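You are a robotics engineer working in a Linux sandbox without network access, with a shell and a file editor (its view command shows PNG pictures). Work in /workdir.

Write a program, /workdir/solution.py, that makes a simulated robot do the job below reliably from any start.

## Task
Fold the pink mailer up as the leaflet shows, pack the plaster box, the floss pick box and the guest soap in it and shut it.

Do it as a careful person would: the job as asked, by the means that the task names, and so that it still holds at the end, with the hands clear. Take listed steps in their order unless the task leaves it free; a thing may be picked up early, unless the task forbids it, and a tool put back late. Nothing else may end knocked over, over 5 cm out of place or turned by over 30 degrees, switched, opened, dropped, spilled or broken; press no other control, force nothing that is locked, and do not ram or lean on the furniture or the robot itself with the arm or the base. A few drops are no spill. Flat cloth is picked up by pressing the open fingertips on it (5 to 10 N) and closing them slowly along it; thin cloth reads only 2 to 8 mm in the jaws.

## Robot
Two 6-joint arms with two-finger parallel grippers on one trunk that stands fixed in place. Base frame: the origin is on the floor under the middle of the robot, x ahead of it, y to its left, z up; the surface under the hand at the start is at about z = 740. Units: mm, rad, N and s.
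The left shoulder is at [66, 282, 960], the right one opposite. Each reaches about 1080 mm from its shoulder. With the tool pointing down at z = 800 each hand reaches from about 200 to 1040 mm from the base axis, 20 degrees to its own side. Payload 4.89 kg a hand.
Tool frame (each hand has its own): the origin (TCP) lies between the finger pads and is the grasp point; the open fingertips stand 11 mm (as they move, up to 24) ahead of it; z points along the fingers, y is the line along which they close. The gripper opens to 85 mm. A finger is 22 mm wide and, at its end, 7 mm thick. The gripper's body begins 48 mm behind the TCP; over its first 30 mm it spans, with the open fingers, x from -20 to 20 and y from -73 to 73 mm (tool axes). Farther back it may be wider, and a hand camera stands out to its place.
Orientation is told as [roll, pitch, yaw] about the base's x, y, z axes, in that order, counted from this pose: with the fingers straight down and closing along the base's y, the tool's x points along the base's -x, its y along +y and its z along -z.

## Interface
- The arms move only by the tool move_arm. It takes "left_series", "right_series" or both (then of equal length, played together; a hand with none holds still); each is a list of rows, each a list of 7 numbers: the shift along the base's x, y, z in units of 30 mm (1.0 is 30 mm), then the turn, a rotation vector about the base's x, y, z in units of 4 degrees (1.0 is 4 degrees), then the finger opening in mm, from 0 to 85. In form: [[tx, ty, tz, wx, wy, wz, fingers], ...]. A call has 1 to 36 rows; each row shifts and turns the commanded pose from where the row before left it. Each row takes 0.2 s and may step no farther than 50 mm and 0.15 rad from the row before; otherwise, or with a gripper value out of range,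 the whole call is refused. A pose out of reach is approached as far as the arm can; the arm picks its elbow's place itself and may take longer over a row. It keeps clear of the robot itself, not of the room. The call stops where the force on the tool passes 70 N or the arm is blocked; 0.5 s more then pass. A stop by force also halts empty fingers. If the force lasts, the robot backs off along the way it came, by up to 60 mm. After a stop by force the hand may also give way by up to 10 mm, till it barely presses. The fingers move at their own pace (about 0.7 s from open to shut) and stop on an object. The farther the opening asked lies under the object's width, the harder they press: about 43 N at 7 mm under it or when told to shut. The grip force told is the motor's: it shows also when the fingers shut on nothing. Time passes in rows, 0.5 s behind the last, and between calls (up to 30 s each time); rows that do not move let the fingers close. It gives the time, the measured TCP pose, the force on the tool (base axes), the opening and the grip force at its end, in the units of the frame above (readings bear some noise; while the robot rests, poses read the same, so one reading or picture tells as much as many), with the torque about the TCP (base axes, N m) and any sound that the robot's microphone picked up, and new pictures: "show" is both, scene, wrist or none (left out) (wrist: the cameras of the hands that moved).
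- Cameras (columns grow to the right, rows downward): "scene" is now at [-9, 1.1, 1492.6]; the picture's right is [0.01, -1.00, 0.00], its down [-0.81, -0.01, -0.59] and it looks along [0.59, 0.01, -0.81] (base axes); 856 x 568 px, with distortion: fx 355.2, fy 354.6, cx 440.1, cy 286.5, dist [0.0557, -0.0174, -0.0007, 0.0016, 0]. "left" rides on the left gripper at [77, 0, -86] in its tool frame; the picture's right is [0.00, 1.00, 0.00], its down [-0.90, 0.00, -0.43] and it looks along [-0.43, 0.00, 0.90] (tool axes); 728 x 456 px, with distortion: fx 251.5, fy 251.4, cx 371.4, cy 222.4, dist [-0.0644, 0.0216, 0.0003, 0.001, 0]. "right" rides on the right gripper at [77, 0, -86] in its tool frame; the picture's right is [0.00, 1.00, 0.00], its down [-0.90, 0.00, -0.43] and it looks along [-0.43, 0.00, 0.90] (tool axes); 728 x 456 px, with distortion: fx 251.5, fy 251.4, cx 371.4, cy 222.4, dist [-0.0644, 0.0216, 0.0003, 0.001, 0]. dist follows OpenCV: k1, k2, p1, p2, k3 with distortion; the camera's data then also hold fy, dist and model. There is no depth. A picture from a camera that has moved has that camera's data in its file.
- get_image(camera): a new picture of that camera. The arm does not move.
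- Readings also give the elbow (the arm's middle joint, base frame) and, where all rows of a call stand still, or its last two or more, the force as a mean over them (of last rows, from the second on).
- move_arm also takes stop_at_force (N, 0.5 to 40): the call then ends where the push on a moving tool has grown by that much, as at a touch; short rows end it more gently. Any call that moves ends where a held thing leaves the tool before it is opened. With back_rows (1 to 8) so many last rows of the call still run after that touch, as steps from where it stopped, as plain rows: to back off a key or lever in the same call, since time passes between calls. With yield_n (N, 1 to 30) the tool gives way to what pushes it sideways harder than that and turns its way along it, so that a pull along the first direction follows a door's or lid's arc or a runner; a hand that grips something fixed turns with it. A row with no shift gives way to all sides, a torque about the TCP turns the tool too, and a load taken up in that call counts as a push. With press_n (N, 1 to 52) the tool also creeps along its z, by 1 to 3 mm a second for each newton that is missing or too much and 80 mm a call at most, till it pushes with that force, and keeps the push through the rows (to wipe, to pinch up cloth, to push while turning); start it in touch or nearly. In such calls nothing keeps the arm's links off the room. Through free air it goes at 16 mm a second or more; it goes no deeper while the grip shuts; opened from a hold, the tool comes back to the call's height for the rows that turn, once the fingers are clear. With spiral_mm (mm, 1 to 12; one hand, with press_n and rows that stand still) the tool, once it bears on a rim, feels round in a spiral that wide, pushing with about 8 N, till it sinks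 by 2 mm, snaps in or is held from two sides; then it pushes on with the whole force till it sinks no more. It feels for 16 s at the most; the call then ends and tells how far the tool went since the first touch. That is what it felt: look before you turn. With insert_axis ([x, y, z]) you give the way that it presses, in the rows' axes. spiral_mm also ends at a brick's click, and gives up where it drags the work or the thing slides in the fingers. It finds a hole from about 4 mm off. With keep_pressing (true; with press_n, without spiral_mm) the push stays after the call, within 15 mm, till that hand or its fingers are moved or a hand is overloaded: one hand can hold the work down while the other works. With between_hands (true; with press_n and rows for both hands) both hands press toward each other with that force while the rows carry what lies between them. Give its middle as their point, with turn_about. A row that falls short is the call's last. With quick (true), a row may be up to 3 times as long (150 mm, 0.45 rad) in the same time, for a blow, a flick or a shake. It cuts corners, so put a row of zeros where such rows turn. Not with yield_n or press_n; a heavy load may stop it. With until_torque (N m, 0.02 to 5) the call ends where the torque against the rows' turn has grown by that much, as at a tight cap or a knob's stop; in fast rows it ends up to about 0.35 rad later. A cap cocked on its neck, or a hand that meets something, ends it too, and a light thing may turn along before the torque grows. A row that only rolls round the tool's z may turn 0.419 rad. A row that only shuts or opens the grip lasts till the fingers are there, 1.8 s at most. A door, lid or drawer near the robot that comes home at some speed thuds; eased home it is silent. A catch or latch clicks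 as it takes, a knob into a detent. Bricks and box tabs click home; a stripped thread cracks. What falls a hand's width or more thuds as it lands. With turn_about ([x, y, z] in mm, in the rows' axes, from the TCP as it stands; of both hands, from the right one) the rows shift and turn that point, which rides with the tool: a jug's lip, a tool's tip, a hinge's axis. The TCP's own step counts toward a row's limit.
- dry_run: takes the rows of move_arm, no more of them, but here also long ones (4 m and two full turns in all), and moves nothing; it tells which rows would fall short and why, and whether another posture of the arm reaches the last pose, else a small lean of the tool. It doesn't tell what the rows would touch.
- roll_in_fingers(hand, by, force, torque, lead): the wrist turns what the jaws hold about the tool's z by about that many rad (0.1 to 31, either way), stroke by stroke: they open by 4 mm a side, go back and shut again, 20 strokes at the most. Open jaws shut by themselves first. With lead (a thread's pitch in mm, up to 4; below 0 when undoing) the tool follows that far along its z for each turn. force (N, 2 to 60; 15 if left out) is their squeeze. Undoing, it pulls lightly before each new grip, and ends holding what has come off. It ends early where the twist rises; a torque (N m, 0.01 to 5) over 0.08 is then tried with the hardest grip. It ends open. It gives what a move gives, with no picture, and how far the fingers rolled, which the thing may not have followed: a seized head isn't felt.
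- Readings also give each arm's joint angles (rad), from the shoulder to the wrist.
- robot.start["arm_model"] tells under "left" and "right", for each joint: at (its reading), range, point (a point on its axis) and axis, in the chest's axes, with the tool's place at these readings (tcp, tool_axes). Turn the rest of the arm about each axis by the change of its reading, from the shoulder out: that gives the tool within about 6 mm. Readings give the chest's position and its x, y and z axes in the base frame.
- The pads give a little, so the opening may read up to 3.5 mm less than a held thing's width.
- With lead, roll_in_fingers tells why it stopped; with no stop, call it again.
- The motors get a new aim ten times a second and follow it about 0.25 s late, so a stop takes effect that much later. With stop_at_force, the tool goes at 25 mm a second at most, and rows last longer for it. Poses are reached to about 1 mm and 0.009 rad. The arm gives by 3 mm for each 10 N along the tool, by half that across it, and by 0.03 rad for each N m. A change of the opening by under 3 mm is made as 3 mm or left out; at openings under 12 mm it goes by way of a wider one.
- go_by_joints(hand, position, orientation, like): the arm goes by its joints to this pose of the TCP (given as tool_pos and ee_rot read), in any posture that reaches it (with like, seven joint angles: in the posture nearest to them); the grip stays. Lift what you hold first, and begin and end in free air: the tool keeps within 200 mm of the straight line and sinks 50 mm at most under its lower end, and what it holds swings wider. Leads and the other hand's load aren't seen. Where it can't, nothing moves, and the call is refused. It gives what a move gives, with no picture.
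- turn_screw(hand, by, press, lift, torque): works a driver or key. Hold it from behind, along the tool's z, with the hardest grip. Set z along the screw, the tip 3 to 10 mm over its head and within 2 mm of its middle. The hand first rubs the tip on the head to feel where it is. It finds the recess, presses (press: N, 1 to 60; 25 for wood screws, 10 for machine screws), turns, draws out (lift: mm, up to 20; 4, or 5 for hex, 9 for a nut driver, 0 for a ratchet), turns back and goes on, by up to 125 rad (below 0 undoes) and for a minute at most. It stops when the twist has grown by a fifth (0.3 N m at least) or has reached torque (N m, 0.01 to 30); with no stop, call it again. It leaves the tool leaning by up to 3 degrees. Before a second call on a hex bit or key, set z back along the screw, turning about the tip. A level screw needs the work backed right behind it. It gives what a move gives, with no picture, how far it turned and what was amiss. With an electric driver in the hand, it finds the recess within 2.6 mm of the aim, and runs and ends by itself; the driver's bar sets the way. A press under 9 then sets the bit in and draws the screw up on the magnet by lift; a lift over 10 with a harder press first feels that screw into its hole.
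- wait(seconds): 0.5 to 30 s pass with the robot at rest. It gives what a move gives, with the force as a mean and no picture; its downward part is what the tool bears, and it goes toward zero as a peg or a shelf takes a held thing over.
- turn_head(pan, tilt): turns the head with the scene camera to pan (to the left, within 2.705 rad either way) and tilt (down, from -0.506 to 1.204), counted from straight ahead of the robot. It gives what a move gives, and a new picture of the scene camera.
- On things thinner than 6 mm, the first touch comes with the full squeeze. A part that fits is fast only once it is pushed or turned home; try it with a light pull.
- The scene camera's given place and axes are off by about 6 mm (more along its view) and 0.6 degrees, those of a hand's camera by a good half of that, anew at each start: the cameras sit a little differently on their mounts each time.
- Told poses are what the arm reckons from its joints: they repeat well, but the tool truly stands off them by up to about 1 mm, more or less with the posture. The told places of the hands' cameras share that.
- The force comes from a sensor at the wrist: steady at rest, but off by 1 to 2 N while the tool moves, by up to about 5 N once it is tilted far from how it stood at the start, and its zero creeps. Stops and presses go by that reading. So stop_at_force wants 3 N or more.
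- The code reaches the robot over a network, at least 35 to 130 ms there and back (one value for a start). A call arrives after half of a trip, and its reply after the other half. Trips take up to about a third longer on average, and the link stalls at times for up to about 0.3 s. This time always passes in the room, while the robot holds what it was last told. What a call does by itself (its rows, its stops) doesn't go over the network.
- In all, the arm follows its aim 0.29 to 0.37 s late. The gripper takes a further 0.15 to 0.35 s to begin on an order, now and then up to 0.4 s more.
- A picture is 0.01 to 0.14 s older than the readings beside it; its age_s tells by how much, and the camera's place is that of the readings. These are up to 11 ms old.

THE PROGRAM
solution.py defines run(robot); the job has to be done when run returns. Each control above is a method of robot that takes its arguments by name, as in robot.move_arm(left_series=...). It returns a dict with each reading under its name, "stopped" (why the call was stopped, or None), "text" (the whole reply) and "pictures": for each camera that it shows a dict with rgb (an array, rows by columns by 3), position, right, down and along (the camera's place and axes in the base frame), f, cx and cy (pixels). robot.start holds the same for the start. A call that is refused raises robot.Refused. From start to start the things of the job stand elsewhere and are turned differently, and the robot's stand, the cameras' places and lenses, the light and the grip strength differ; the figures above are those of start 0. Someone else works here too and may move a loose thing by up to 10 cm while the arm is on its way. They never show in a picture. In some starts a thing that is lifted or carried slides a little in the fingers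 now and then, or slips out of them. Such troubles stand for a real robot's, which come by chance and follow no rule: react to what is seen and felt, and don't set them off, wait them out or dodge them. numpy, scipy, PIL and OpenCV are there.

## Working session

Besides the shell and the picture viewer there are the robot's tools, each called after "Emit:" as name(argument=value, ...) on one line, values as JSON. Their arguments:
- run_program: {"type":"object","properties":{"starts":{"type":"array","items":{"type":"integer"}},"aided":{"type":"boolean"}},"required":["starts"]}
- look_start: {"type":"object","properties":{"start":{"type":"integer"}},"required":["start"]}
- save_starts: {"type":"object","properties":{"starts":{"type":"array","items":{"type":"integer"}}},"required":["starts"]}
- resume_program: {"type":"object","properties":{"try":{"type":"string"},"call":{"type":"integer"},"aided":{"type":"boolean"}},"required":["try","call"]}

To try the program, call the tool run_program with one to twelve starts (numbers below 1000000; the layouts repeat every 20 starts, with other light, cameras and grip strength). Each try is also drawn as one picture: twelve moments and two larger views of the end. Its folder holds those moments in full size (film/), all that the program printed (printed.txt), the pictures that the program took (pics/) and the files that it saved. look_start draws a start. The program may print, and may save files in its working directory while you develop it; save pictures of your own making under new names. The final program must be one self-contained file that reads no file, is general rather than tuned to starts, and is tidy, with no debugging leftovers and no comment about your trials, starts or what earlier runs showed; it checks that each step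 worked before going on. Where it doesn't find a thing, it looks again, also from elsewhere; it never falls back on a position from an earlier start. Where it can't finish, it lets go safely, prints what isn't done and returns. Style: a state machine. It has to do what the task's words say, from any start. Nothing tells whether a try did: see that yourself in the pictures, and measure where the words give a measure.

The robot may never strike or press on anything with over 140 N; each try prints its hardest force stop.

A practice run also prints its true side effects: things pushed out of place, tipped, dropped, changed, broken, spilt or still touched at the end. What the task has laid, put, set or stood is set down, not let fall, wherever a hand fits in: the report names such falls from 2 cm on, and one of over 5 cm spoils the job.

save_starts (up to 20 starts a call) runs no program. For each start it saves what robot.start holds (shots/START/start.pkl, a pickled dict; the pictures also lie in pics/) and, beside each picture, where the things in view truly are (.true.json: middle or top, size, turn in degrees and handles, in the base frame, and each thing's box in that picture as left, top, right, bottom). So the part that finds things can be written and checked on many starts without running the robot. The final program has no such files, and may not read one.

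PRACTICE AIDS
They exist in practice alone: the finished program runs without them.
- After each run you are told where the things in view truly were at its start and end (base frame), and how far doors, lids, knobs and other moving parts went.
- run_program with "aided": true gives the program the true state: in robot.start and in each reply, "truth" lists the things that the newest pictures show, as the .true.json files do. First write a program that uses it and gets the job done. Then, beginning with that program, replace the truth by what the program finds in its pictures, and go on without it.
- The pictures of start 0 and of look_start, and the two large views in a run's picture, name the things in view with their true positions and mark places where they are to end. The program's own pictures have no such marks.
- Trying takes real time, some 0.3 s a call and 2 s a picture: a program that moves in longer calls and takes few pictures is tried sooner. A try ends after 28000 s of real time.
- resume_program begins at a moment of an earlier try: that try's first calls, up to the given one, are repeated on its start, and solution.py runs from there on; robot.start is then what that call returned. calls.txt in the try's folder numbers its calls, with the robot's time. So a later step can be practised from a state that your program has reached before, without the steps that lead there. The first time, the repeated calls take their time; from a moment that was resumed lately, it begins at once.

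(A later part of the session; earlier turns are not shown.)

```bash
cd /workdir && cat src/a_head.py src/b_model.py src/c_sight.py
```

```text
"""Fold a roll-end mailer, pack three goods in it and shut it.

The program is a state machine (see STATES at the end). Most places are given in the mailer's
frame: the origin lies on the table under the middle of its floor, u points to the lid, v to the
left and w up. Lengths are in mm and angles in degrees.
"""
import re
from collections import Counter, namedtuple

import cv2
import numpy as np
from scipy.spatial.transform import Rotation

X, Y, Z = np.eye(3)
LEFT, RIGHT = 'left', 'right'
HANDS = (LEFT, RIGHT)
SIDE = {LEFT: 1, RIGHT: -1}
DOWN = np.diag([-1.0, 1.0, -1.0])
TABLE_GUESS = 740.0


class Trouble(Exception):
    """The job cannot be finished."""


class Stalled(Exception):
    """A move ran into something."""


# ---------------------------------------------------------------- geometry

def vec(*values):
    return np.array(values, float)


def sin(angle):
    return np.sin(np.radians(angle))


def cos(angle):
    return np.cos(np.radians(angle))


def turn(axis, angle):
    """The rotation matrix of a turn about an axis."""
    x, y, z = np.asarray(axis, float) / np.linalg.norm(axis)
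    cross = np.array([[0, -z, y], [z, 0, -x], [-y, x, 0]])
    return np.eye(3) + sin(angle) * cross + (1 - cos(angle)) * cross @ cross


def wrapped(angle, period=360):
    return (angle + period / 2) % period - period / 2


def attitude(yaw=0, lean_u=0, lean_v=0):
    """Tool axes: fingers down, turned by yaw, then the wrist leant over towards +u and +v."""
    axes = turn(Z, yaw) @ DOWN
    lean = np.hypot(lean_u, lean_v)
    return axes if lean < 1e-6 else turn([-lean_v, lean_u, 0], lean) @ axes


def tip_ahead(opening):
    """How far the fingertips stand ahead of the TCP."""
    return np.sqrt(57.5 ** 2 - (opening / 2 - 5.5) ** 2) - 33


# ---------------------------------------------------------------- the mailer

CARD = 3.0


def mirrored(half, signs=(1, -1)):
    return half + [(signs[0] * u, signs[1] * v) for u, v in half[::-1]]


def mailer_panels():
    """name: (parent, point on the crease, axis of the crease, outline in the flat blank)."""
    panels = {
        'floor': (None, None, None, mirrored([(-61.5, 98.5), (61.5, 98.5)])),
        'front': ('floor', (-61.5, 0), (0, 1),
                  mirrored([(-128, 0), (-131, 8), (-139, 11), (-139, 95), (-61.5, 95)])),
        'back': ('floor', (61.5, 0), (0, -1), mirrored([(61.5, 95), (138.5, 95)])),
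        'lid': ('back', (138.5, 0), (0, -1), mirrored([(138.5, 87), (258, 87)])),
        'flap': ('lid', (258, 0), (0, -1),
                 mirrored([(258, 83), (307, 83), (318, 79.5), (325.5, 72), (329, 61)]))}
    ear = [(63.5, 95), (63.5, 148), (67.5, 152), (120, 152), (134, 127), (136.5, 95)]
    wing = [(140, 87), (145, 110), (158, 127), (175, 144), (190, 155), (227, 155), (251, 87)]
    wall = mirrored([(62.5, 98.5), (62.5, 175.5)], (-1, 1))
    ridge = mirrored([(58.5, 175.5), (58.5, 181.5)], (-1, 1))
    lining = mirrored([(58.5, 181.5), (55, 256.5), (44, 256.5), (43, 259), (22, 259), (21, 256.5)], (-1, 1))
    for hand, side in SIDE.items():
        for name, parent, crease, outline in (
                ('back ear', 'back', 95, ear),
                ('front ear', 'front', 95, [(-u, v) for u, v in ear]),
                ('wing', 'lid', 87, wing),
                ('wall', 'floor', 98.5, wall),
                ('ridge', hand + ' wall', 175.5, ridge),
                ('lining', hand + ' ridge', 181.5, lining)):
            panels[hand + ' ' + name] = (parent, (0, side * crease), (side, 0),
                                         [(u, side * v) for u, v in outline])
    return panels


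def rim_points(outline, pitch=4.0):
    """Points all round an outline, with the way along it and the way out of it at each."""
    corners = np.array(outline, float)
    points, ways = [], []
    for a, b in zip(corners, np.roll(corners, -1, 0)):
        length = np.linalg.norm(b - a)
        if length > 0.1:
            count = max(1, round(length / pitch))
            points += [a + (b - a) * (i + 0.5) / count for i in range(count)]
            ways += [(b - a) / length] * count
    points, ways = np.pad(points, ((0, 0), (0, 1))), np.pad(ways, ((0, 0), (0, 1)))
    sense = np.sign(np.cross(points, ways)[:, 2].sum())
    return points + Z * CARD / 2, ways, sense * np.cross(ways, Z)


PANELS = mailer_panels()
RIMS = {name: rim_points(panel[3]) for name, panel in PANELS.items()}


def panel_frames(state):
    """For each panel the turn and shift that take it from the flat blank to the base frame.

    A state holds the place of the floor (x, y, z, yaw) and the angles of the creases.
    """
    frames = {'floor': (turn(Z, state['yaw']), vec(state['x'], state['y'], state['z']))}
    for name, (parent, point, axis, _) in PANELS.items():
        if parent:
            axes, shift = frames[parent]
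            fold, point = turn([*axis, 0], state[name]), vec(*point, CARD / 2)
            frames[name] = (axes @ fold, shift + axes @ (point - fold @ point))
    return frames


def flat_state(x, y, z, yaw):
    return {'x': x, 'y': y, 'z': z, 'yaw': yaw, **{name: 0.0 for name in PANELS if name != 'floor'}}


# ---------------------------------------------------------------- seeing

MOUNT_DOUBT = {'scene': (5, 5, 8, 0.6, 0.6, 0.6), LEFT: (3, 3, 4, 0.4, 0.4, 0.4), RIGHT: (3, 3, 4, 0.4, 0.4, 0.4)}


def sample(image, pixels):
    """The image's values at these pixels, 0 outside of it."""
    flat = np.asarray(pixels, np.float32).reshape(-1, 2)
    padded = np.pad(flat, ((0, -len(flat) % 1000 if len(flat) else 1000), (0, 0))).reshape(-1, 1000, 2)
    values = cv2.remap(image, padded, None, cv2.INTER_LINEAR).reshape(-1, *image.shape[2:])
    return values[:len(flat)].reshape(*np.shape(pixels)[:-1], *image.shape[2:])


def ramp(values, low, high):
    return np.clip((values - low) / (high - low), 0, 1).astype(np.float32)


class Picture:
    """A picture, its camera, and for each pixel how much it looks like pink card or the table."""

    def __init__(self, camera, data, mount):
        self.camera, self.data, self.mount = camera, data, mount
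        self.told_axes = np.array([data['right'], data['down'], data['along']], float).T
        colour = cv2.GaussianBlur(np.asarray(data['rgb'], np.float32), (0, 0), 0.7) + 4
        red, green, blue = cv2.split(np.log(colour))
        self.rosy, self.yellowish, self.light = red + blue - 2 * green, green - blue, green
        self.pink = self.table = self.against = self.wood = None

    def place(self):
        """The camera's position and axes, corrected for how it sits on its mount."""
        mount = self.mount[self.camera]
        tilt = Rotation.from_rotvec(np.radians(mount[3:])).as_matrix()
        return self.data['position'] + self.told_axes @ mount[:3], self.told_axes @ tilt

    def project(self, points):
        position, axes = self.place()
        local = (points - position) @ axes
        plane = local[..., :2] / np.maximum(local[..., 2:], 1.0)
        plane = plane / np.maximum(np.linalg.norm(plane, axis=-1, keepdims=True) / 2.2, 1)
        x, y = plane[..., 0], plane[..., 1]
        k1, k2, p1, p2, k3 = self.data['dist']
        r2 = x * x + y * y
        scale = 1 + r2 * (k1 + r2 * (k2 + r2 * k3))
        column = (x * scale + 2 * p1 * x * y + p2 * (r2 + 2 * x * x)) * self.data['f'] + self.data['cx']
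        row = (y * scale + 2 * p2 * x * y + p1 * (r2 + 2 * y * y)) * self.data['fy'] + self.data['cy']
        return np.stack([column, row], -1)

    def learn_table(self, centre):
        """Take the table's colour from around this point, and sort the pixels by it."""
        around = centre + np.array([(i, j, 0) for i in range(-160, 300, 8) for j in range(-320, 321, 8)])
        rosy, yellowish, light = (sample(layer, self.project(around))
                                  for layer in (self.rosy, self.yellowish, self.light))
        wood = (light > np.log(70)) & (rosy < 0.08) & (yellowish > 0.05)
        self.wood = ([np.median(layer[wood]) for layer in (rosy, yellowish, light)] if wood.sum() > 30
                     else [-0.1, 0.18, np.log(160)])
        rosy, yellowish, light = self.rosy - self.wood[0], self.yellowish - self.wood[1], self.light - self.wood[2]
        self.pink = ramp(rosy, 0.1, 0.34) * ramp(light, -2.0, -1.6)
        self.table = ramp(rosy, 0.2, 0.1) * ramp(yellowish, -0.13, -0.07) * ramp(light, -1.4, -1.0)
        self.against = self.table - self.pink
        return self

    def faces(self, frames):
        """The rim of each panel's face that is turned to the camera, in the flat blank's frame."""
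        position = self.place()[0]
        return {name: RIMS[name][0] + Z * CARD / 2 * np.sign((position - shift) @ axes[:, 2] - CARD / 2)
                for name, (axes, shift) in frames.items()}

    def shadow(self, frames):
        """The pixels that the mailer would cover."""
        mask = np.zeros(self.light.shape, np.uint8)
        for name, rim in self.faces(frames).items():
            axes, shift = frames[name]
            cv2.fillPoly(mask, [np.int32(8 * self.project(rim @ axes.T + shift))], 1, shift=3)
        return mask

    def outline(self, frames):
        """Where the mailer would end against its background.

        For each such point: its panel, its place in the flat blank, its pixel, the way out in the
        picture and the pixels to the mm there.
        """
        covered = cv2.morphologyEx(self.shadow(frames), cv2.MORPH_CLOSE, np.ones((3, 3), np.uint8))
        height, width = covered.shape
        position, camera_axes = self.place()
        parts = []
        for number, (name, rim) in enumerate(self.faces(frames).items()):
            axes, shift = frames[name]
            points = rim @ axes.T + shift
            pixels = self.project(points)
            way = self.project(points + RIMS[name][1] @ axes.T) - pixels
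            stretch = np.linalg.norm(way, axis=1) + 1e-9
            out = way[:, ::-1] * (1, -1) / stretch[:, None]
            out *= np.sign(((self.project(points + RIMS[name][2] @ axes.T) - pixels) * out).sum(1))[:, None]
            scale = self.data['f'] / np.maximum((points - position) @ camera_axes[:, 2], 1)
            keep = (pixels > 4).all(1) & (pixels < (width - 5, height - 5)).all(1) & (stretch > 0.25 * scale)
            keep &= (scale < 6) & (sample(covered, pixels + out * (2 + 2 * scale[:, None])) == 0)
            keep &= sample(covered, pixels - 2 * out) == 1
            parts.append((np.full(keep.sum(), number), rim[keep], pixels[keep], out[keep], scale[keep]))
        return [np.concatenate(column) for column in zip(*parts)]

    def find_edges(self, frames, reach):
        """Pair the outline's points with the steps from pink to table within reach (mm) of them."""
        panel, points, pixels, out, scale = self.outline(frames)
        unit = np.maximum(scale, 0.7)[:, None]
        steps = np.arange(-reach - 7, reach + 7.1, 0.5)
        line = pixels[:, None] + (steps * unit)[..., None] * out[:, None]
        pink, table = sample(self.pink, line), sample(self.table, line)
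        index = np.arange(14, len(steps) - 14)
        inside = sum(pink[:, index - k] for k in range(1, 7)) / 6
        outside = sum(pink[:, index + k] for k in range(1, 7)) / 6
        beyond = sum(table[:, index + k] for k in range(7, 14)) / 7
        score = (inside - outside) * (beyond > 0.6)
        best = index[(score - 0.15 * np.abs(steps[index]) / reach).argmax(1)]
        rows = np.arange(len(pixels))
        found = score[rows, best - 14] > 0.55
        window = pink[rows[:, None], best[:, None] + np.arange(-4, 5)]
        level = np.maximum(pink[rows[:, None], best[:, None] - np.arange(3, 7)].max(1), 0.5)
        offset = (steps[best] + 0.5 * (np.minimum(window / level[:, None], 1).sum(1) - 4.5)) * unit[:, 0]
        target = pixels + offset[:, None] * out
        return panel[found], points[found], target[found], out[found], scale[found]

    def votes(self, frames):
        """How many points of the outline are seen to be right, and how many to be wrong."""
        _, _, pixels, out, scale = self.outline(frames)
        pink_in, table_in = (sample(layer, pixels - out * (1.5 + 2 * scale[:, None]))
                             for layer in (self.pink, self.table))
        pink_out, table_out = (sample(layer, pixels + out * (1.5 + 4 * scale[:, None]))
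                               for layer in (self.pink, self.table))
        return vec((pink_in * table_out).sum(), (table_in + pink_in * pink_out).sum())

    def misfit(self, frames):
        """The area (mm2) that tells against this shape less the area that tells for it."""
        covered = self.shadow(frames)
        pixel = np.linalg.norm(frames['floor'][1] - self.place()[0]) / self.data['f']
        return cv2.mean(self.against, covered)[0] * cv2.countNonZero(covered) * pixel ** 2

    def coloured(self, colour):
        """How much each pixel has this colour."""
        warm = self.yellowish - self.wood[1]
        cool = self.wood[0] - self.rosy - warm
        lit = ramp(self.light - self.wood[2], -1.9, -1.5)
        return lit * {'blue': ramp(cool, 0.2, 0.35) * ramp(warm, -0.22, -0.32),
                      'green': ramp(cool, 0.22, 0.38) * ramp(warm, -0.2, -0.1),
                      'yellow': ramp(cool, -0.14, -0.07) * ramp(warm, 0.33, 0.48)}[colour]

    def unlike(self, points):
        """How much each pixel differs from the colour at these points; shade counts for nothing."""
        pixels = self.project(points)
        seen = sample(self.light, pixels) > self.wood[2] - 1.3
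        if not seen.any():
            return np.zeros_like(self.light)
        rosy, yellowish, light = (layer - np.median(sample(layer, pixels)[seen])
                                  for layer in (self.rosy, self.yellowish, self.light))
        return ramp(np.hypot(rosy + yellowish, yellowish) + np.maximum(light - 0.15, 0), 0.12, 0.4)


def placed(frames, panel, points):
    """Points of the flat blank where their panels now put them."""
    axes, shifts = (np.array(column) for column in zip(*frames.values()))
    return np.einsum('nij,nj->ni', axes[panel], points) + shifts[panel]


def fit_mailer(pictures, state, doubt, reaches=(7, 4, 2.5), calibrate=False):
    """Fit the entries of the state that are in doubt (name: standard deviation) to the pictures.

    With calibrate, the cameras' mounts are fitted too. It gives the new state, what doubt is left,
    and the number of edge points that agree with it.
    """
    names = list(doubt)
    cameras = sorted({picture.camera for picture in pictures}) if calibrate else []
    mount = pictures[0].mount
    prior = np.array([state[name] for name in names] + [0.0] * 6 * len(cameras))
    spread = np.array(list(doubt.values()) + [v for camera in cameras for v in MOUNT_DOUBT[camera]])
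    values = np.array([state[name] for name in names] + [v for camera in cameras for v in mount[camera]])

    def frames_of(values):
        for i, camera in enumerate(cameras):
            mount[camera] = values[len(names) + 6 * i:][:6].copy()
        return panel_frames({**state, **dict(zip(names, values))})

    def errors(values, edges):
        frames = frames_of(values)
        return np.concatenate([
            ((picture.project(placed(frames, panel, points)) - target) * out).sum(1) / np.hypot(0.35, 0.6 * scale)
            for picture, (panel, points, target, out, scale) in zip(pictures, edges)])

    for reach in reaches:
        edges = [picture.find_edges(frames_of(values), reach) for picture in pictures]
        error = errors(values, edges)
        slopes = np.array([errors(values + 0.05 * step, edges) - error for step in np.eye(len(values))]).T / 0.05
        change = np.zeros(len(values))
        for tolerance in np.linspace(reach, 1.2, 8):
            weight = 0.15 / (1 + ((error + slopes @ change) / tolerance) ** 2) ** 2
            normal = slopes.T @ (slopes * weight[:, None]) + np.diag(spread ** -2.0)
            change = np.linalg.solve(normal, (prior - values) / spread ** 2 - slopes.T @ (weight * error))
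        values = values + change
    agreeing = int((np.abs(errors(values, edges)) < 2).sum())
    left = np.sqrt(np.diag(np.linalg.inv(normal)))
    return {**state, **dict(zip(names, values))}, dict(zip(names, left)), agreeing


def search_mailer(pictures, state, reach, pitch, yaws):
    """The place within reach where the mailer's outline best parts pink from table, and its score."""
    offsets = np.arange(-reach, reach + 0.1, pitch)
    shifts = np.array([(i, j, 0) for i in offsets for j in offsets])
    best = (-np.inf, state)
    for yaw in yaws:
        trial = {**state, 'yaw': state['yaw'] + yaw}
        frames, score = panel_frames(trial), np.zeros(len(shifts))
        for picture in pictures:
            panel, points, _, out, scale = (column[::3] for column in picture.outline(frames))
            pixels = picture.project(placed(frames, panel, points) + shifts[:, None])
            margin = out * (1 + 0.8 * pitch * scale[:, None])
            inner, outer = pixels - margin, pixels + margin
            score += (sample(picture.pink, inner) * sample(picture.table, outer)).sum(1)
        shift = shifts[score.argmax()]
        if score.max() > best[0]:
            best = (score.max(), {**trial, 'x': state['x'] + shift[0], 'y': state['y'] + shift[1]})
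    return best[1], best[0]


def fit_block(picture, size, foot, reach):
    """Fit a lying block within reach of where its foot's middle is thought to be.

    It gives the foot's middle, the yaw of the long side and how well the outline matches (0 to 1).
    """
    ring = np.array([turn(Z, angle) @ X * radius for angle in range(0, 360, 6) for radius in (40, 52, 58)])
    thing = picture.unlike(foot + ring)
    corners = np.array([(i / 2, j / 2, k) for i in (-1, 1) for j in (-1, 1) for k in (0, 1)]) * size
    scale = picture.data['f'] / np.linalg.norm(foot - picture.place()[0])
    yaw, match = 0.0, 0.0
    for span, pitch, yaws in ((reach, 4, range(0, 180, 9)), (4, 1.5, range(-6, 7, 3)), (1.5, 0.5, range(-2, 3))):
        offsets = np.arange(-span, span + 0.1, pitch)
        shifts = np.array([(i, j, 0) for i in offsets for j in offsets])
        trials = []
        for trial in yaw + np.array(yaws):
            points = foot + corners @ turn(Z, trial).T
            hull = points[cv2.convexHull(np.float32(picture.project(points)), returnPoints=False)[:, 0]]
            rim = np.concatenate([np.linspace(a, b, int(np.linalg.norm(b - a) / 4) + 2)[1:-1]
                                  for a, b in zip(hull, np.roll(hull, -1, 0))])
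            way = np.gradient(np.pad(picture.project(rim), ((1, 1), (0, 0)), 'wrap'), axis=0)[1:-1]
            margin = way[:, ::-1] * (1, -1) / np.linalg.norm(way, axis=1)[:, None] * (0.8 + 0.8 * pitch * scale)
            pixels = picture.project(rim + shifts[:, None])
            score = (sample(thing, pixels - margin) - sample(thing, pixels + margin)).mean(1)
            trials.append((score.max(), trial, foot + shifts[score.argmax()]))
        score, yaw, foot = max(trials, key=lambda entry: entry[0])
        match = max(match, score)
    return foot, wrapped(yaw, 180), match


def colour_share(picture, colour, size, foot, yaw):
    """How much of a block's top has this colour."""
    top = np.array([(i, j, 1) for i in np.linspace(-0.45, 0.45, 15) for j in np.linspace(-0.42, 0.42, 9)]) * size
    return sample(picture.coloured(colour), picture.project(foot + top @ turn(Z, yaw).T)).mean()


class TopView:
    """A grid on the table, seen from above: rows go along x and columns along y."""
    PITCH, ORIGIN, SHAPE = 4.0, vec(0, -800), (330, 440)

    def __init__(self, picture, height):
        cells = np.moveaxis(np.indices(self.SHAPE), 0, -1) * self.PITCH + self.ORIGIN
        self.picture, self.height = picture, height
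        self.pixels = picture.project(np.dstack([cells, np.full(self.SHAPE, height)]))

    def layer(self, image):
        return sample(image, self.pixels)

    def cells(self, points):
        return (np.asarray(points)[..., :2] - self.ORIGIN) / self.PITCH

    def footprint(self, state):
        mask = np.zeros(self.SHAPE, np.uint8)
        for name, (axes, shift) in panel_frames(state).items():
            cv2.fillPoly(mask, [np.int32(8 * self.cells(RIMS[name][0] @ axes.T + shift)[:, ::-1])], 1, shift=3)
        return mask

    def find_blank(self):
        """The flat blank's state, and how well its shape matches (1 at the best)."""
        pink, half, best = np.pad(self.layer(self.picture.pink), 50), 90, (-1.0, None)
        middle = self.ORIGIN + half * self.PITCH
        for yaw in range(-180, 180, 4):
            mask = self.footprint(flat_state(*middle, 0, yaw))[:2 * half + 1, :2 * half + 1]
            _, match, _, (column, row) = cv2.minMaxLoc(cv2.matchTemplate(pink, np.float32(mask), cv2.TM_CCOEFF))
            if match > best[0]:
                x, y = middle + (vec(row, column) - 50) * self.PITCH
                best = (match, flat_state(x, y, self.height, float(yaw)), mask.size * mask.var())
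        return best[1], best[0] / best[2] if best[1] else 0.0

    def find_patch(self, colour):
        """The middle of the best patch of this colour that is about the size of a good, or None."""
        share = self.layer(self.picture.coloured(colour))
        radius = self.PITCH * np.hypot(*(np.indices((37, 37)) - 18))
        disc, ring = (np.float32(part / part.sum()) for part in (radius < 26, (radius > 58) & (radius < 72)))
        ground = self.layer(np.maximum(self.picture.table, self.picture.pink))
        score = (cv2.filter2D(share, -1, disc) - 2 * cv2.filter2D(share, -1, ring)) * cv2.filter2D(ground, -1, ring)
        cell = np.unravel_index(score.argmax(), self.SHAPE)
        return self.ORIGIN + self.PITCH * vec(*cell) if score[cell] > 0.1 else None

    def bare_table(self, state):
        """The cells of open table that hang together with those under the flat blank."""
        picture = self.picture
        light = cv2.GaussianBlur(self.layer(picture.light), (0, 0), 0.8)
        step = cv2.morphologyEx(light, cv2.MORPH_GRADIENT, np.ones((3, 3), np.uint8))
        bare = (self.layer(picture.table) > 0.5) & (step < 0.2)
        bare &= self.layer(picture.yellowish) < picture.wood[1] + 0.13
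        blank = self.footprint(state)
        bare = np.uint8(bare) | cv2.dilate(blank, np.ones((5, 5), np.uint8))
        bare = cv2.morphologyEx(bare, cv2.MORPH_OPEN, np.ones((9, 9), np.uint8))
        labels = cv2.connectedComponents(bare, connectivity=4)[1]
        return labels == np.bincount(labels[blank > 0]).argmax()
```

```bash
cd /workdir && cat src/d_room.py src/e_arms.py src/f_track.py
```

```text
# ---------------------------------------------------------------- room on the table

# What each part of the work needs, with the mailer square to the robot: the corners of the area in
# which the arms reach it, the patches (u from, u to, v from, v to) that must lie on the table, and
# those that must be clear of other things.
CROSS = [(-139, 139, -152, 152), (-62, 62, -260, 260)]
NEEDS = {
    'flap': ([(310, 100), (570, 100), (570, 340), (310, 340)], [(-62, 365, -175, 100)],
             CROSS + [(139, 258, -155, 155), (258, 329, -83, 83), (329, 362, -75, -20)]),
    'front': ([(400, 100), (640, 100), (640, 330), (500, 330), (440, 240), (400, 200)], [(-168, 62, -85, 0)],
              CROSS + [(139, 175, -155, 155)]),
    'fold': ([(435, 180), (540, 180), (555, 240), (545, 285), (515, 325), (485, 325), (460, 260), (435, 215)],
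             [(-65, 62, -295, 295)], CROSS + [(-32, 14, -296, 296), (139, 255, -60, 270)])}
HANDIEST = vec(500, 245)


def patch_points(patches):
    return np.array([(u, v) for u0, u1, v0, v1 in patches
                     for u in np.linspace(u0, u1, 2 + (u1 - u0) // 20) for v in np.linspace(v0, v1, 2 + (v1 - v0) // 20)])


class Room:
    """A map of the table: where its front edge runs and where other things stand."""

    def __init__(self, view, state):
        self.view = view
        bare = view.bare_table(state)
        x, y = np.moveaxis(np.indices(view.SHAPE), 0, -1).transpose(2, 0, 1) * view.PITCH + view.ORIGIN[:, None, None]
        columns = bare.any(0)
        first, across = x[bare.argmax(0), 0][columns], y[0, columns]
        lines = [((np.abs(first - slope * across - start) < 5).sum(), start, slope)
                 for slope in np.arange(-0.3, 0.3, 0.005) for start in (first - slope * across)[::6]]
        _, start, slope = max(lines)
        self.inland = np.float32(x - start - slope * y)
        clear = np.uint8(bare | (self.inland < 24))
        self.clearance = view.PITCH * (cv2.distanceTransform(clear, cv2.DIST_L2, 5)
                                       - cv2.distanceTransform(1 - clear, cv2.DIST_L2, 5))

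    def value(self, layer, points):
        return sample(layer, self.view.cells(points)[..., ::-1])

    def margin(self, need, centres):
        """By how much the mailer, with its middle at each of these places, has what is needed."""
        area, on_table, clear = NEEDS[need]
        reach = [cv2.pointPolygonTest(np.float32(area), tuple(centre), True) for centre in centres]
        return np.min([reach, self.value(self.inland, centres[:, None] + patch_points(on_table)).min(1),
                       self.value(self.clearance, centres[:, None] + patch_points(clear)).min(1)], 0)

    def best_site(self, needs):
        """The best place for the first need, one that also meets the next if there is any."""
        centres = np.array([(x, y) for x in range(310, 641, 5) for y in range(100, 341, 5)], float)
        margin = self.margin(needs[0], centres)
        for need in needs[1:]:
            joint = np.minimum(margin, self.margin(need, centres))
            if joint.max() < 10:
                break
            margin = joint
        return centres[(np.minimum(margin, 22) - 0.03 * np.linalg.norm(centres - HANDIEST, axis=1)).argmax()]

    def route(self, state, site):
        """Poses (x, y, yaw) on a way that slides the mailer to the site, clear of other things."""
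        rim = np.concatenate([RIMS[name][0][::3] @ axes.T + shift
                              for name, (axes, shift) in panel_frames({**state, 'x': 0, 'y': 0, 'z': 0, 'yaw': 0}).items()])
        rim = rim[rim[:, 2] < 40] @ (1, 1j, 0)
        start, goal = vec(state['x'], state['y'], wrapped(state['yaw'])), vec(*site, 0)
        best = (np.inf, None)
        for dx in range(-120, 121, 30):
            for dy in range(-120, 121, 30):
                for share in (0, 0.5, 1):
                    via = vec(*((start + goal)[:2] / 2 + (dx, dy)), share * start[2])
                    poses = np.r_[np.linspace(start, via, 9)[1:], np.linspace(via, goal, 9)[1:]]
                    points = poses[:, :2] @ (1, 1j) + np.exp(1j * np.radians(poses[:, 2])) * rim[:, None]
                    gap = self.value(self.clearance, np.stack([points.real, points.imag], -1)).min(0)
                    gap = np.minimum(gap, self.value(self.inland, poses) - 55)
                    cost = (np.maximum(20 - gap, 0) ** 2).sum() + sum(
                        np.linalg.norm((b - a) * (1, 1, 4)) for a, b in ((start, via), (via, goal)))
                    best = min(best, (cost, [via, goal]), key=lambda entry: entry[0])
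        return best[1]



# ---------------------------------------------------------------- the arms

# What is None stays as it was; step is the longest row on the way there.
Pose = namedtuple('Pose', 'position axes opening step', defaults=(None, None, None, 48.0))
STAY = Pose()


class Arms:
    """Takes the hands through poses and keeps the latest readings."""

    def __init__(self, robot):
        self.robot, self.reading = robot, robot.start
        self.aim = {hand: self.measured(hand) for hand in HANDS}
        self.trail = {hand: [] for hand in HANDS}
        self.pressing, self.clicks = {}, 0

    def call(self, control, **arguments):
        self.reading = getattr(self.robot, control)(**arguments)
        self.clicks += sum(line.count('click') for line in self.reading['text'].splitlines()
                           if line.startswith('heard'))
        return self.reading

    def measured(self, hand):
        axes = Rotation.from_euler('xyz', self.reading[hand + '_ee_rot']).as_matrix() @ DOWN
        return Pose(vec(*self.reading[hand + '_tool_pos']), axes, float(np.clip(self.reading[hand + '_opening'], 0, 85)))

    def tip(self, hand):
        pose = self.measured(hand)
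        return pose.position + pose.axes[:, 2] * tip_ahead(pose.opening)

    def force(self, hand):
        return vec(*self.reading[hand + '_force'])

    def sync(self, hand):
        self.aim[hand] = self.measured(hand)._replace(opening=self.aim[hand].opening)

    def stations(self, hand, way):
        """The way cut up into one pose for each row."""
        last, stations = self.aim[hand], []
        for pose in way:
            pose = Pose(*(old if new is None else new for old, new in zip(last, pose)))
            shift, spin = pose.position - last.position, Rotation.from_matrix(pose.axes @ last.axes.T).as_rotvec()
            count = int(np.ceil(max(1, np.linalg.norm(shift) / pose.step, np.linalg.norm(spin) / 0.148)))
            stations += [Pose(last.position + shift * share, Rotation.from_rotvec(spin * share).as_matrix() @ last.axes,
                              pose.opening) for share in np.arange(1, count + 1) / count]
            last = pose
        return stations

    def row(self, hand, station):
        last, self.aim[hand] = self.aim[hand], station
        spin = Rotation.from_matrix(station.axes @ last.axes.T).as_rotvec(degrees=True)
        return [float(value) for value in (*(station.position - last.position) / 30, *spin / 4, station.opening)]

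    def move(self, ways, restarts=1, **options):
        """Take each hand along its way. It gives 'touch' or 'lost' if that ended the move."""
        plans = {hand: self.stations(hand, way) for hand, way in ways.items()}
        length = max(map(len, plans.values()))
        for hand, plan in plans.items():
            plan += plan[-1:] * (length - len(plan))
            self.pressing.pop(hand, None)
        for first in range(0, length, 36):
            series = {hand + '_series': [self.row(hand, station) for station in plan[first:first + 36]]
                      for hand, plan in plans.items()}
            why = self.call('move_arm', **series, **options)['stopped'] or ''
            stop = re.search(r'row (\d+)', why)
            reached = first + (int(stop[1]) - 1 if stop else 0 if why else 36)
            for hand, plan in plans.items():
                self.trail[hand] += plan[first:reached]
                if why or 'press_n' in options:
                    self.aim[hand] = self.aim[hand]._replace(position=self.measured(hand).position)
            if 'as was asked' in why:
                return 'touch'
            if why:
                return self.go_on(plans, reached, 'held thing' in why, restarts, options)
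        return None

    def go_on(self, plans, reached, lost, restarts, options):
        """Take up a move that was cut short, because something left the fingers or by force."""
        for hand in plans:
            self.sync(hand)
        if lost and not restarts:
            return 'lost'
        if not lost:
            for hand, force in list(self.pressing.items()):
                self.sync(hand)
                self.press(hand, force)
            if not restarts:
                raise Stalled(*plans)
            reached, restarts = max(reached - 2, 0), restarts - 1
        ways = {hand: plan[reached:] for hand, plan in plans.items()}
        return self.move(ways, restarts, **options)

    def press(self, hand, force, rows=3):
        """Press down, and keep the push up until that hand is moved again."""
        stop = self.move({hand: [STAY] * rows}, 0, press_n=force, insert_axis=[0, 0, -1], keep_pressing=True)
        if not stop:
            self.pressing[hand] = force
        return stop

    def back_out(self, hands):
        """Go back the way that these hands came since they were last in the open."""
        self.move({hand: [pose._replace(position=pose.position + 2 * Z) for pose in self.trail[hand][::-1]] + [STAY]
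                   for hand in hands}, 2)
        for hand in hands:
            self.trail[hand] = []
            self.sync(hand)


# ---------------------------------------------------------------- keeping track of the mailer

CAMERAS = ('scene', LEFT, RIGHT)
SWING = {'front': (0, 110), 'back': (0, 110), 'lid': (-10, 95), 'flap': (0, 115), 'ear': (-60, 100),
         'wing': (-10, 110), 'wall': (0, 90), 'ridge': (0, 95), 'lining': (0, 125)}


def scan_crease(pictures, state, name):
    """The angle of a crease that suits the pictures best; the present one where they don't tell."""
    low, high = SWING[name.split()[-1]]

    def cost(angle):
        frames = panel_frames({**state, name: angle})
        return sum(picture.misfit(frames) for picture in pictures) + 12 * min(abs(angle - state[name]), 30)

    coarse = min((state[name], *range(low, high + 1, 7)), key=cost)
    return min(coarse + vec(0, -4, -2, 2, 4), key=cost)


class Mailer:
    """What is known of the mailer's place and shape, and tool poses in its frame."""

    def __init__(self, arms):
        self.arms, self.state = arms, flat_state(550, 100, TABLE_GUESS, 0)
        self.mount = {camera: np.zeros(6) for camera in CAMERAS}
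        self.loose = set()

    def __getitem__(self, name):
        return self.state[name]

    def axes(self):
        return turn(Z, self['yaw'])

    def point(self, local):
        return vec(self['x'], self['y'], self['z']) + self.axes() @ local

    def local(self, point):
        return (point - self.point(np.zeros(3))) @ self.axes()

    def pose(self, tip, axes, opening=0, offset=0, step=48):
        """The pose that has the fingertips' middle at tip, or a point offset from it along the jaws."""
        return Pose(self.point(tip - axes @ vec(0, offset, tip_ahead(opening))), self.axes() @ axes, opening, step)

    def picture(self, camera, centre=None):
        data = self.arms.call('get_image', camera=camera)['pictures'][camera]
        return Picture(camera, data, self.mount).learn_table(self.point(np.zeros(3)) if centre is None else centre)

    def fasten(self, angles):
        """These creases can no longer move."""
        self.state.update(angles)
        self.loose -= set(angles)

    def explain(self, pictures, state, unsure):
        """The best state near this one, and the outline's votes for and against it."""
        for name in unsure:
            state = {**state, name: scan_crease(pictures, state, name)}
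        doubt = {'x': 6, 'y': 6, 'yaw': 2, **{name: 6 if name in unsure else 2 for name in PANELS if name in self.loose}}
        state = fit_mailer(pictures, state, doubt)[0]
        return state, *sum(picture.votes(panel_frames(state)) for picture in pictures)

    def look(self, expected=()):
        """Bring the state up to date. The creases with an expected angle may have any other too."""
        expected = dict(expected)
        self.state.update(expected)
        self.loose |= set(expected)
        pictures = [self.picture(camera) for camera in CAMERAS]
        state, right, wrong = self.explain(pictures, self.state, expected)
        unsure = [name for name in PANELS if name in expected or name in self.loose & {'back', 'lid', 'flap'}]
        for reach, pitch, yaws in ((0, 1, [0]), (18, 3, range(-4, 5, 2)), (136, 8, range(-32, 33, 4))):
            if right > 60 and wrong < 0.12 * right:
                break
            other = self.explain(pictures, search_mailer(pictures, self.state, reach, pitch, yaws)[0], unsure)
            if other[1] - other[2] > 1.1 * (right - wrong) + 5:
                state, right, wrong = other
        self.state = state
        return right > 60 and wrong < 0.3 * right
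```

```bash
cd /workdir && cat src/g_ways.py; cat dev/hook.py
```

```text
# ---------------------------------------------------------------- places for the fingers

# A Place is a pose in the mailer's frame, told by the fingertips (see Mailer.pose).
Place = namedtuple('Place', 'tip axes opening offset step', defaults=(0, 0, 48))
Hold = namedtuple('Hold', 'hand force way')
FINGER_WIDTH, FINGER_THICKNESS = 22, 7
MID_CARD = CARD / 2


def rest(hand):
    side = SIDE[hand]
    return Place(vec(20, 220 * side, 170), attitude(0, 0, 30 * side))


def beside_ears(hand):
    side = SIDE[hand]
    return Place(vec(0, 225 * side, 50), attitude(90 * side, 0, 55 * side))


def beside_lid(hand):
    side = SIDE[hand]
    return Place(vec(45, 215 * side, 230), attitude(90 * side, 0, 35 * side), 60)


def shifted(place, *shift):
    return place._replace(tip=place.tip + shift, step=48)


def half_finger(axes, way):
    """How far the shut fingers reach from their middle in this direction."""
    return FINGER_WIDTH / 2 * abs(axes[:, 0] @ way) + FINGER_THICKNESS * abs(axes[:, 1] @ way)


def behind_panel(hinge, out, length, axes, angle, depth, opening=0, step=48):
    """A finger bears on the outside of a panel that stands at this angle, depth short of its end."""
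    along, normal = out * cos(angle) + Z * sin(angle), out * sin(angle) - Z * cos(angle)
    up_tool = -axes[:, 2]
    tip = hinge + MID_CARD * normal + (length * along - depth * up_tool if up_tool @ normal < 0
                                       else (length - depth) * along)
    flat, edge = axes[:, 1] @ out, axes[:, 0] @ out
    if abs(flat) > abs(edge):
        return Place(tip, axes, opening, -np.sign(flat) * (opening / 2 + FINGER_THICKNESS), step)
    return Place(tip + np.sign(edge) * axes[:, 0] * FINGER_WIDTH / 2, axes, opening, 0, step)


def round_crease(crease, inward, normal, axes, radius, angle, half_thickness, least, wide):
    """One finger folds a panel round its crease, while the other backs the panel that bears it."""
    along = -radius * cos(angle) - half_thickness * sin(angle)
    across = radius * sin(angle) - half_thickness * cos(angle) - FINGER_THICKNESS * np.clip((100 - angle) / 20, 0, 1)
    opening = max(across + half_thickness, least) + np.interp(angle, [105, 125], [12, 0])
    opening = float(np.clip(max(opening, wide) if angle < 90 else opening, 0, 85))
    tip = crease + inward * (along - FINGER_WIDTH / 2 * abs(axes[:, 0] @ inward)) + normal * across
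    return Place(tip, axes, opening, np.sign(axes[:, 1] @ normal) * opening / 2)


def forward(angle):
    """The direction that is tipped from upright towards the front by this angle."""
    return vec(-sin(angle), 0, cos(angle))


def outside(angle):
    """The outer normal of the lid or the flap when it runs along forward(angle)."""
    return vec(cos(angle), 0, sin(angle))


LID_CREASE, LID_LENGTH, FLAP_LENGTH = vec(61.5, 0, 78.5), 119.5, 71


def over_flap(angle, opening=14, higher=0):
    """The right hand has the flap's free edge between its fingers, with the lid upright."""
    lean = np.interp(angle, [30, 100], [0, 25])
    edge = LID_CREASE + (0, -30, LID_LENGTH) + FLAP_LENGTH * forward(angle) + MID_CARD * outside(angle)
    depth = (14 if angle - lean < 90 else 21) / np.tan(np.radians(angle - lean))
    return Place(edge + 5 * outside(lean) - forward(lean) * (depth - higher), attitude(-90, -lean), opening, 0, 25)


def astride_lid(lid, flap, radius=47, higher=0, wide=None):
    """The left hand has one finger behind the lid and the other on the outside of the flap."""
    lean = np.interp(lid, [0, 55], [0, 20])
    axes, jaws, crease = attitude(90, -lean), outside(lean), LID_CREASE + 15 * Y
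    on_flap = crease + LID_LENGTH * forward(lid) + radius * forward(lid + flap) + MID_CARD * outside(lid + flap)
    opening = (crease + MID_CARD * outside(lid) - on_flap) @ outside(lid) / (jaws @ outside(lid))
    if wide:
        return Place(on_flap + jaws * (opening - wide / 2), axes, wide, 0, 20)
    on_flap = on_flap + jaws * FINGER_THICKNESS * max(90 - lid - flap + lean, 0) / 30
    opening = float(min(opening + np.interp(flap, [85, 105], [10, 0]), 85))
    return Place(on_flap + jaws * opening / 2 + forward(lean) * higher, axes, opening, 0, 20)


def on_lid(lid):
    """The open left hand bears on the lid with its rear finger."""
    spot = LID_CREASE + 15 * Y + np.interp(lid, [63, 85], [76, 100]) * forward(lid) + MID_CARD * outside(lid)
    return Place(spot - 42.5 * outside(20), attitude(90, -20), 85, 0, 12)


def holds():
    """The ways to hold the mailer down. Each begins in the open, and the hand presses at its end."""
    def on_card(force, u, v, axes, opening, gap, *first):
        low = half_finger(axes, Z) + CARD
        tips = [*first, (u, v, low + 15), (u, v, low + gap)]
        return Hold(RIGHT, force, [Place(vec(*tip), axes, opening) for tip in tips])

    on_front = Place(vec(-61.5, -60, 45), attitude(90))
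    table = {
        'middle': on_card(12, 0, 0, attitude(0, -8), 76, 7, (-35, -170, 150), (-25, 0, 120)),
        'floor': on_card(52, 30, -45, attitude(0, 0, -30), 0, 3, (10, -150, 130), (30, -45, 60)),
        'flat wall': on_card(38, 0, -160, attitude(0, 0, -42), 0, 3, (0, -170, 120)),
        'front': Hold(RIGHT, 28, [
            Place(vec(-20, -200, 120), attitude(20, 0, -30), 50), Place(vec(-75, -160, 130), attitude(60, 0, -10), 50),
            Place(vec(-66, -60, 120), attitude(90), 50), Place(vec(-65, -60, 45), attitude(90), 50),
            on_front._replace(opening=20), *[on_front] * 4])}
    for hand, side in SIDE.items():
        on_wall = Place(vec(-18, 95.5 * side, 17.5), attitude())
        table[hand + ' wall'] = Hold(hand, 25, [
            Place(vec(-30, 190 * side, 150), attitude(0, 0, 15 * side), 45), Place(vec(-25, 100 * side, 120), attitude(), 45),
            on_wall._replace(opening=45), *[on_wall] * 4])
        axes = attitude(-90 * side, 0, 25 * side)
        on_ridge = Place(vec(-18, 100 * side, 80) + 6 * axes[:, 0], axes, 56)
        table[hand + ' ridge'] = Hold(hand, 32, [
            Place(vec(-30, 220 * side, 150), attitude(0, 0, 30 * side), 56), shifted(on_ridge, 0, 45 * side, 50),
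            shifted(on_ridge, 0, 0, 18), shifted(on_ridge, 0, 0, 5)])
    return table


HOLDS = holds()


# ================================================================ development hook
import os, pickle, time, traceback
np.set_printoptions(precision=1, suppress=True, linewidth=220)
_LOG, _VERB = open('log.txt', 'w'), open('verbose.txt', 'w')
_D = dict(n=0, truth={}, fresh={}, looks=[], spots=[], job=None, pics=[], t=0)
_NAME = {'back wall': 'back', 'front wall': 'front', 'lid': 'lid', 'tuck flap': 'flap'}
for _h in HANDS:
    for _a, _b in {'back ear': 'back ear', 'front ear': 'front ear', 'lid wing': 'wing', 'outer wall': 'wall', 'wall top': 'ridge', 'inner wall': 'lining'}.items():
        _NAME[_h + ' ' + _a] = _h + ' ' + _b
_short = lambda k: ''.join(w[0] for w in k.split()[:-1]) + k.split()[-1][:2] if ' ' in k else k
def _log(*a, verbose=False):
    s = ' '.join(str(x) for x in a) + '\n'
    for f in (_VERB,) if verbose else (_LOG, _VERB):
        f.write(s); f.flush()
def _note(r):
    for t in r.get('truth', []) or []:
        n = t['name'].replace('pink mailer ', '')
        new = {_NAME[n]: t['now']} if n in _NAME and 'now' in t else {}
        if n == 'pink mailer': new = dict(x=t['centre'][0], y=t['centre'][1], yaw=wrapped(t['yaw'] + 90), tilt=t['tilt'])
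        if n in GOODS: new = {n: (t['centre'], t['yaw'], t['tilt'])}
        _D['truth'].update(new); _D['fresh'].update(new)
_call = Arms.call
def _call2(self, control, **k):
    _D['n'] += 1
    r = _call(self, control, **k); _D['t'] = r['clock']
    if control == 'get_image':
        _note(r); _D['pics'].append((_D['n'], k['camera']))
    elif _D['job']:
        m = _D['job'].mailer; hands = [h for h in HANDS if h + '_series' in k] or HANDS
        extra = [l for l in r['text'].split('\n')[1:] if l and not l.startswith(('left', 'right', 'chest', 'head', 'stop', 'clock'))]
        why = r['stopped'] or ''
        off = max(np.linalg.norm(self.measured(h).position - self.aim[h].position) for h in hands)
        odd = bool(extra) or (why and 'as was asked' not in why) or (off > 12 and not why and 'press_n' not in k and control == 'move_arm')
        _log('    %d t=%.0f' % (_D['n'], r['clock']), control[0] + str(len(k.get(hands[0] + '_series', ''))), ','.join(x[:5] for x in k if 'series' not in x),
             ' | '.join('%s%s e%s F%s o%.1f/%.0f' % (h[0], m.local(self.tip(h)), (self.measured(h).position - self.aim[h].position) @ m.axes(), self.force(h) @ m.axes(), r[h + '_opening'], r[h + '_finger_force']) for h in hands),
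             why[8:100].replace('the force on the tool ', '').split(';')[0].split('(the')[0], str(extra)[:250] if extra else '', verbose=not odd)
    return r
Arms.call = _call2
_explain = Mailer.explain
def _explain2(self, *a):
    out = _explain(self, *a); _D['votes'].append('%d/%d' % out[1:]); return out
Mailer.explain = _explain2
_look = Mailer.look
def _look2(self, expected=()):
    prior = dict(state=dict(self.state), loose=set(self.loose), mount={k: v.copy() for k, v in self.mount.items()}, expected=dict(expected))
    _D.update(fresh={}, votes=[], pics=[]); t0 = time.process_time()
    ok = _look(self, expected); T, s = _D['fresh'], self.state
    _D['looks'].append(dict(prior, pics=_D['pics'], result=dict(s), fresh=dict(T), truth=dict(_D['truth']), name=_D['state']))
    pickle.dump(dict(looks=_D['looks'], spots=_D['spots']), open('looks.pkl', 'wb'))
    out = '  #%d M%.0f,%.0f,%.1f' % (_D['n'], s['x'], s['y'], s['yaw']); fix = []
    if 'x' in T:
        e = vec(s['x'] - T['x'], s['y'] - T['y'], wrapped(s['yaw'] - T['yaw'])); out += ' e%s' % e + (' tilt%s' % T['tilt'] if T['tilt'] else '')
        if np.hypot(*e[:2]) > 4.5 or abs(e[2]) > 2: s.update(x=T['x'], y=T['y'], yaw=T['yaw']); fix.append('pose')
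    for k in PANELS:
        if k != 'floor' and (k in prior['expected'] or (k in T and abs(s[k] - T[k]) > 5)):
            out += ' %s=%.0f' % (_short(k), s[k]) + ('(%.0f)' % T[k] if k in T else '')
            if k in T and abs(s[k] - T[k]) > (5 if k == 'back' else 14) and k in self.loose: s[k] = T[k]; fix.append(_short(k))
    _log(out, ' '.join(_D['votes']), '%.1fs' % (time.process_time() - t0), '' if ok else 'UNSEEN', 'FIX ' + ','.join(fix) if fix else '')
    return ok or bool(_D['truth'])
Mailer.look = _look2
_spot = Job.spot
def _spot2(self, picture, name, guess=None):
    out = _spot(self, picture, name, guess); T = _D['truth'].get(name)
    _D['spots'].append(dict(pic=_D['pics'][-1:] if picture is not self.overview else [(0, 'scene')], name=name, guess=guess, out=out, truth=T, z=self.mailer['z'], mount={k: v.copy() for k, v in self.mailer.mount.items()}))
    line = '  #%d %s %s %s' % (_D['n'], picture.camera, name[:5], (out[0][:2], round(out[1])) if out else None)
    if T:
        e = vec(*(out[0][:2] - T[0][:2]), wrapped(out[1] - T[1], 180)) if out else None; line += ' e%s' % e
        if picture.camera != 'scene' and guess and (e is None or np.hypot(*e[:2]) > 6 or abs(e[2]) > 6):
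            out = (vec(*T[0][:2], self.mailer['z'] + 4), T[1]); line += ' FIX %s' % (T,)
    _log(line.replace('array', '')); return out
Job.spot = _spot2
_shows = Job.shows_in_box
def _shows2(self, name):
    _D['fresh'] = {}; out = _shows(self, name); T = _D['fresh'].get(name)
    if T:
        p = self.mailer.local(vec(*T[0])); inside = abs(p[0]) < 60 and abs(p[1]) < 90
        _log('  #%d in box' % _D['n'], out, p, wrapped(T[1] - self.mailer['yaw'], 180).round(), 'tilt', T[2], '' if inside == out else 'FIX'); return inside
    _log('  #%d in box' % _D['n'], out); return out
Job.shows_in_box = _shows2
_enter = enter
def enter(job, name):
    _D['job'], _D['state'] = job, name
    _log('%s%s t=%.0f' % (name, ' (again %d)' % job.attempt if job.attempt else '', _D['t']))
    ok = _enter(job, name)
    if name == 'measure the blank': _log('  z %.1f' % job.mailer['z'], job.mailer.mount)
    if not ok: _log('  FAILED')
    if _D['t'] > _LIMIT: raise Trouble('time')
    return ok
_LIMIT = 680
_run = run
def run(robot):
    _note(robot.start)
    try: _run(robot)
    except Exception: _log(traceback.format_exc())
    _log('end t=%.0f' % _D['t'])
```

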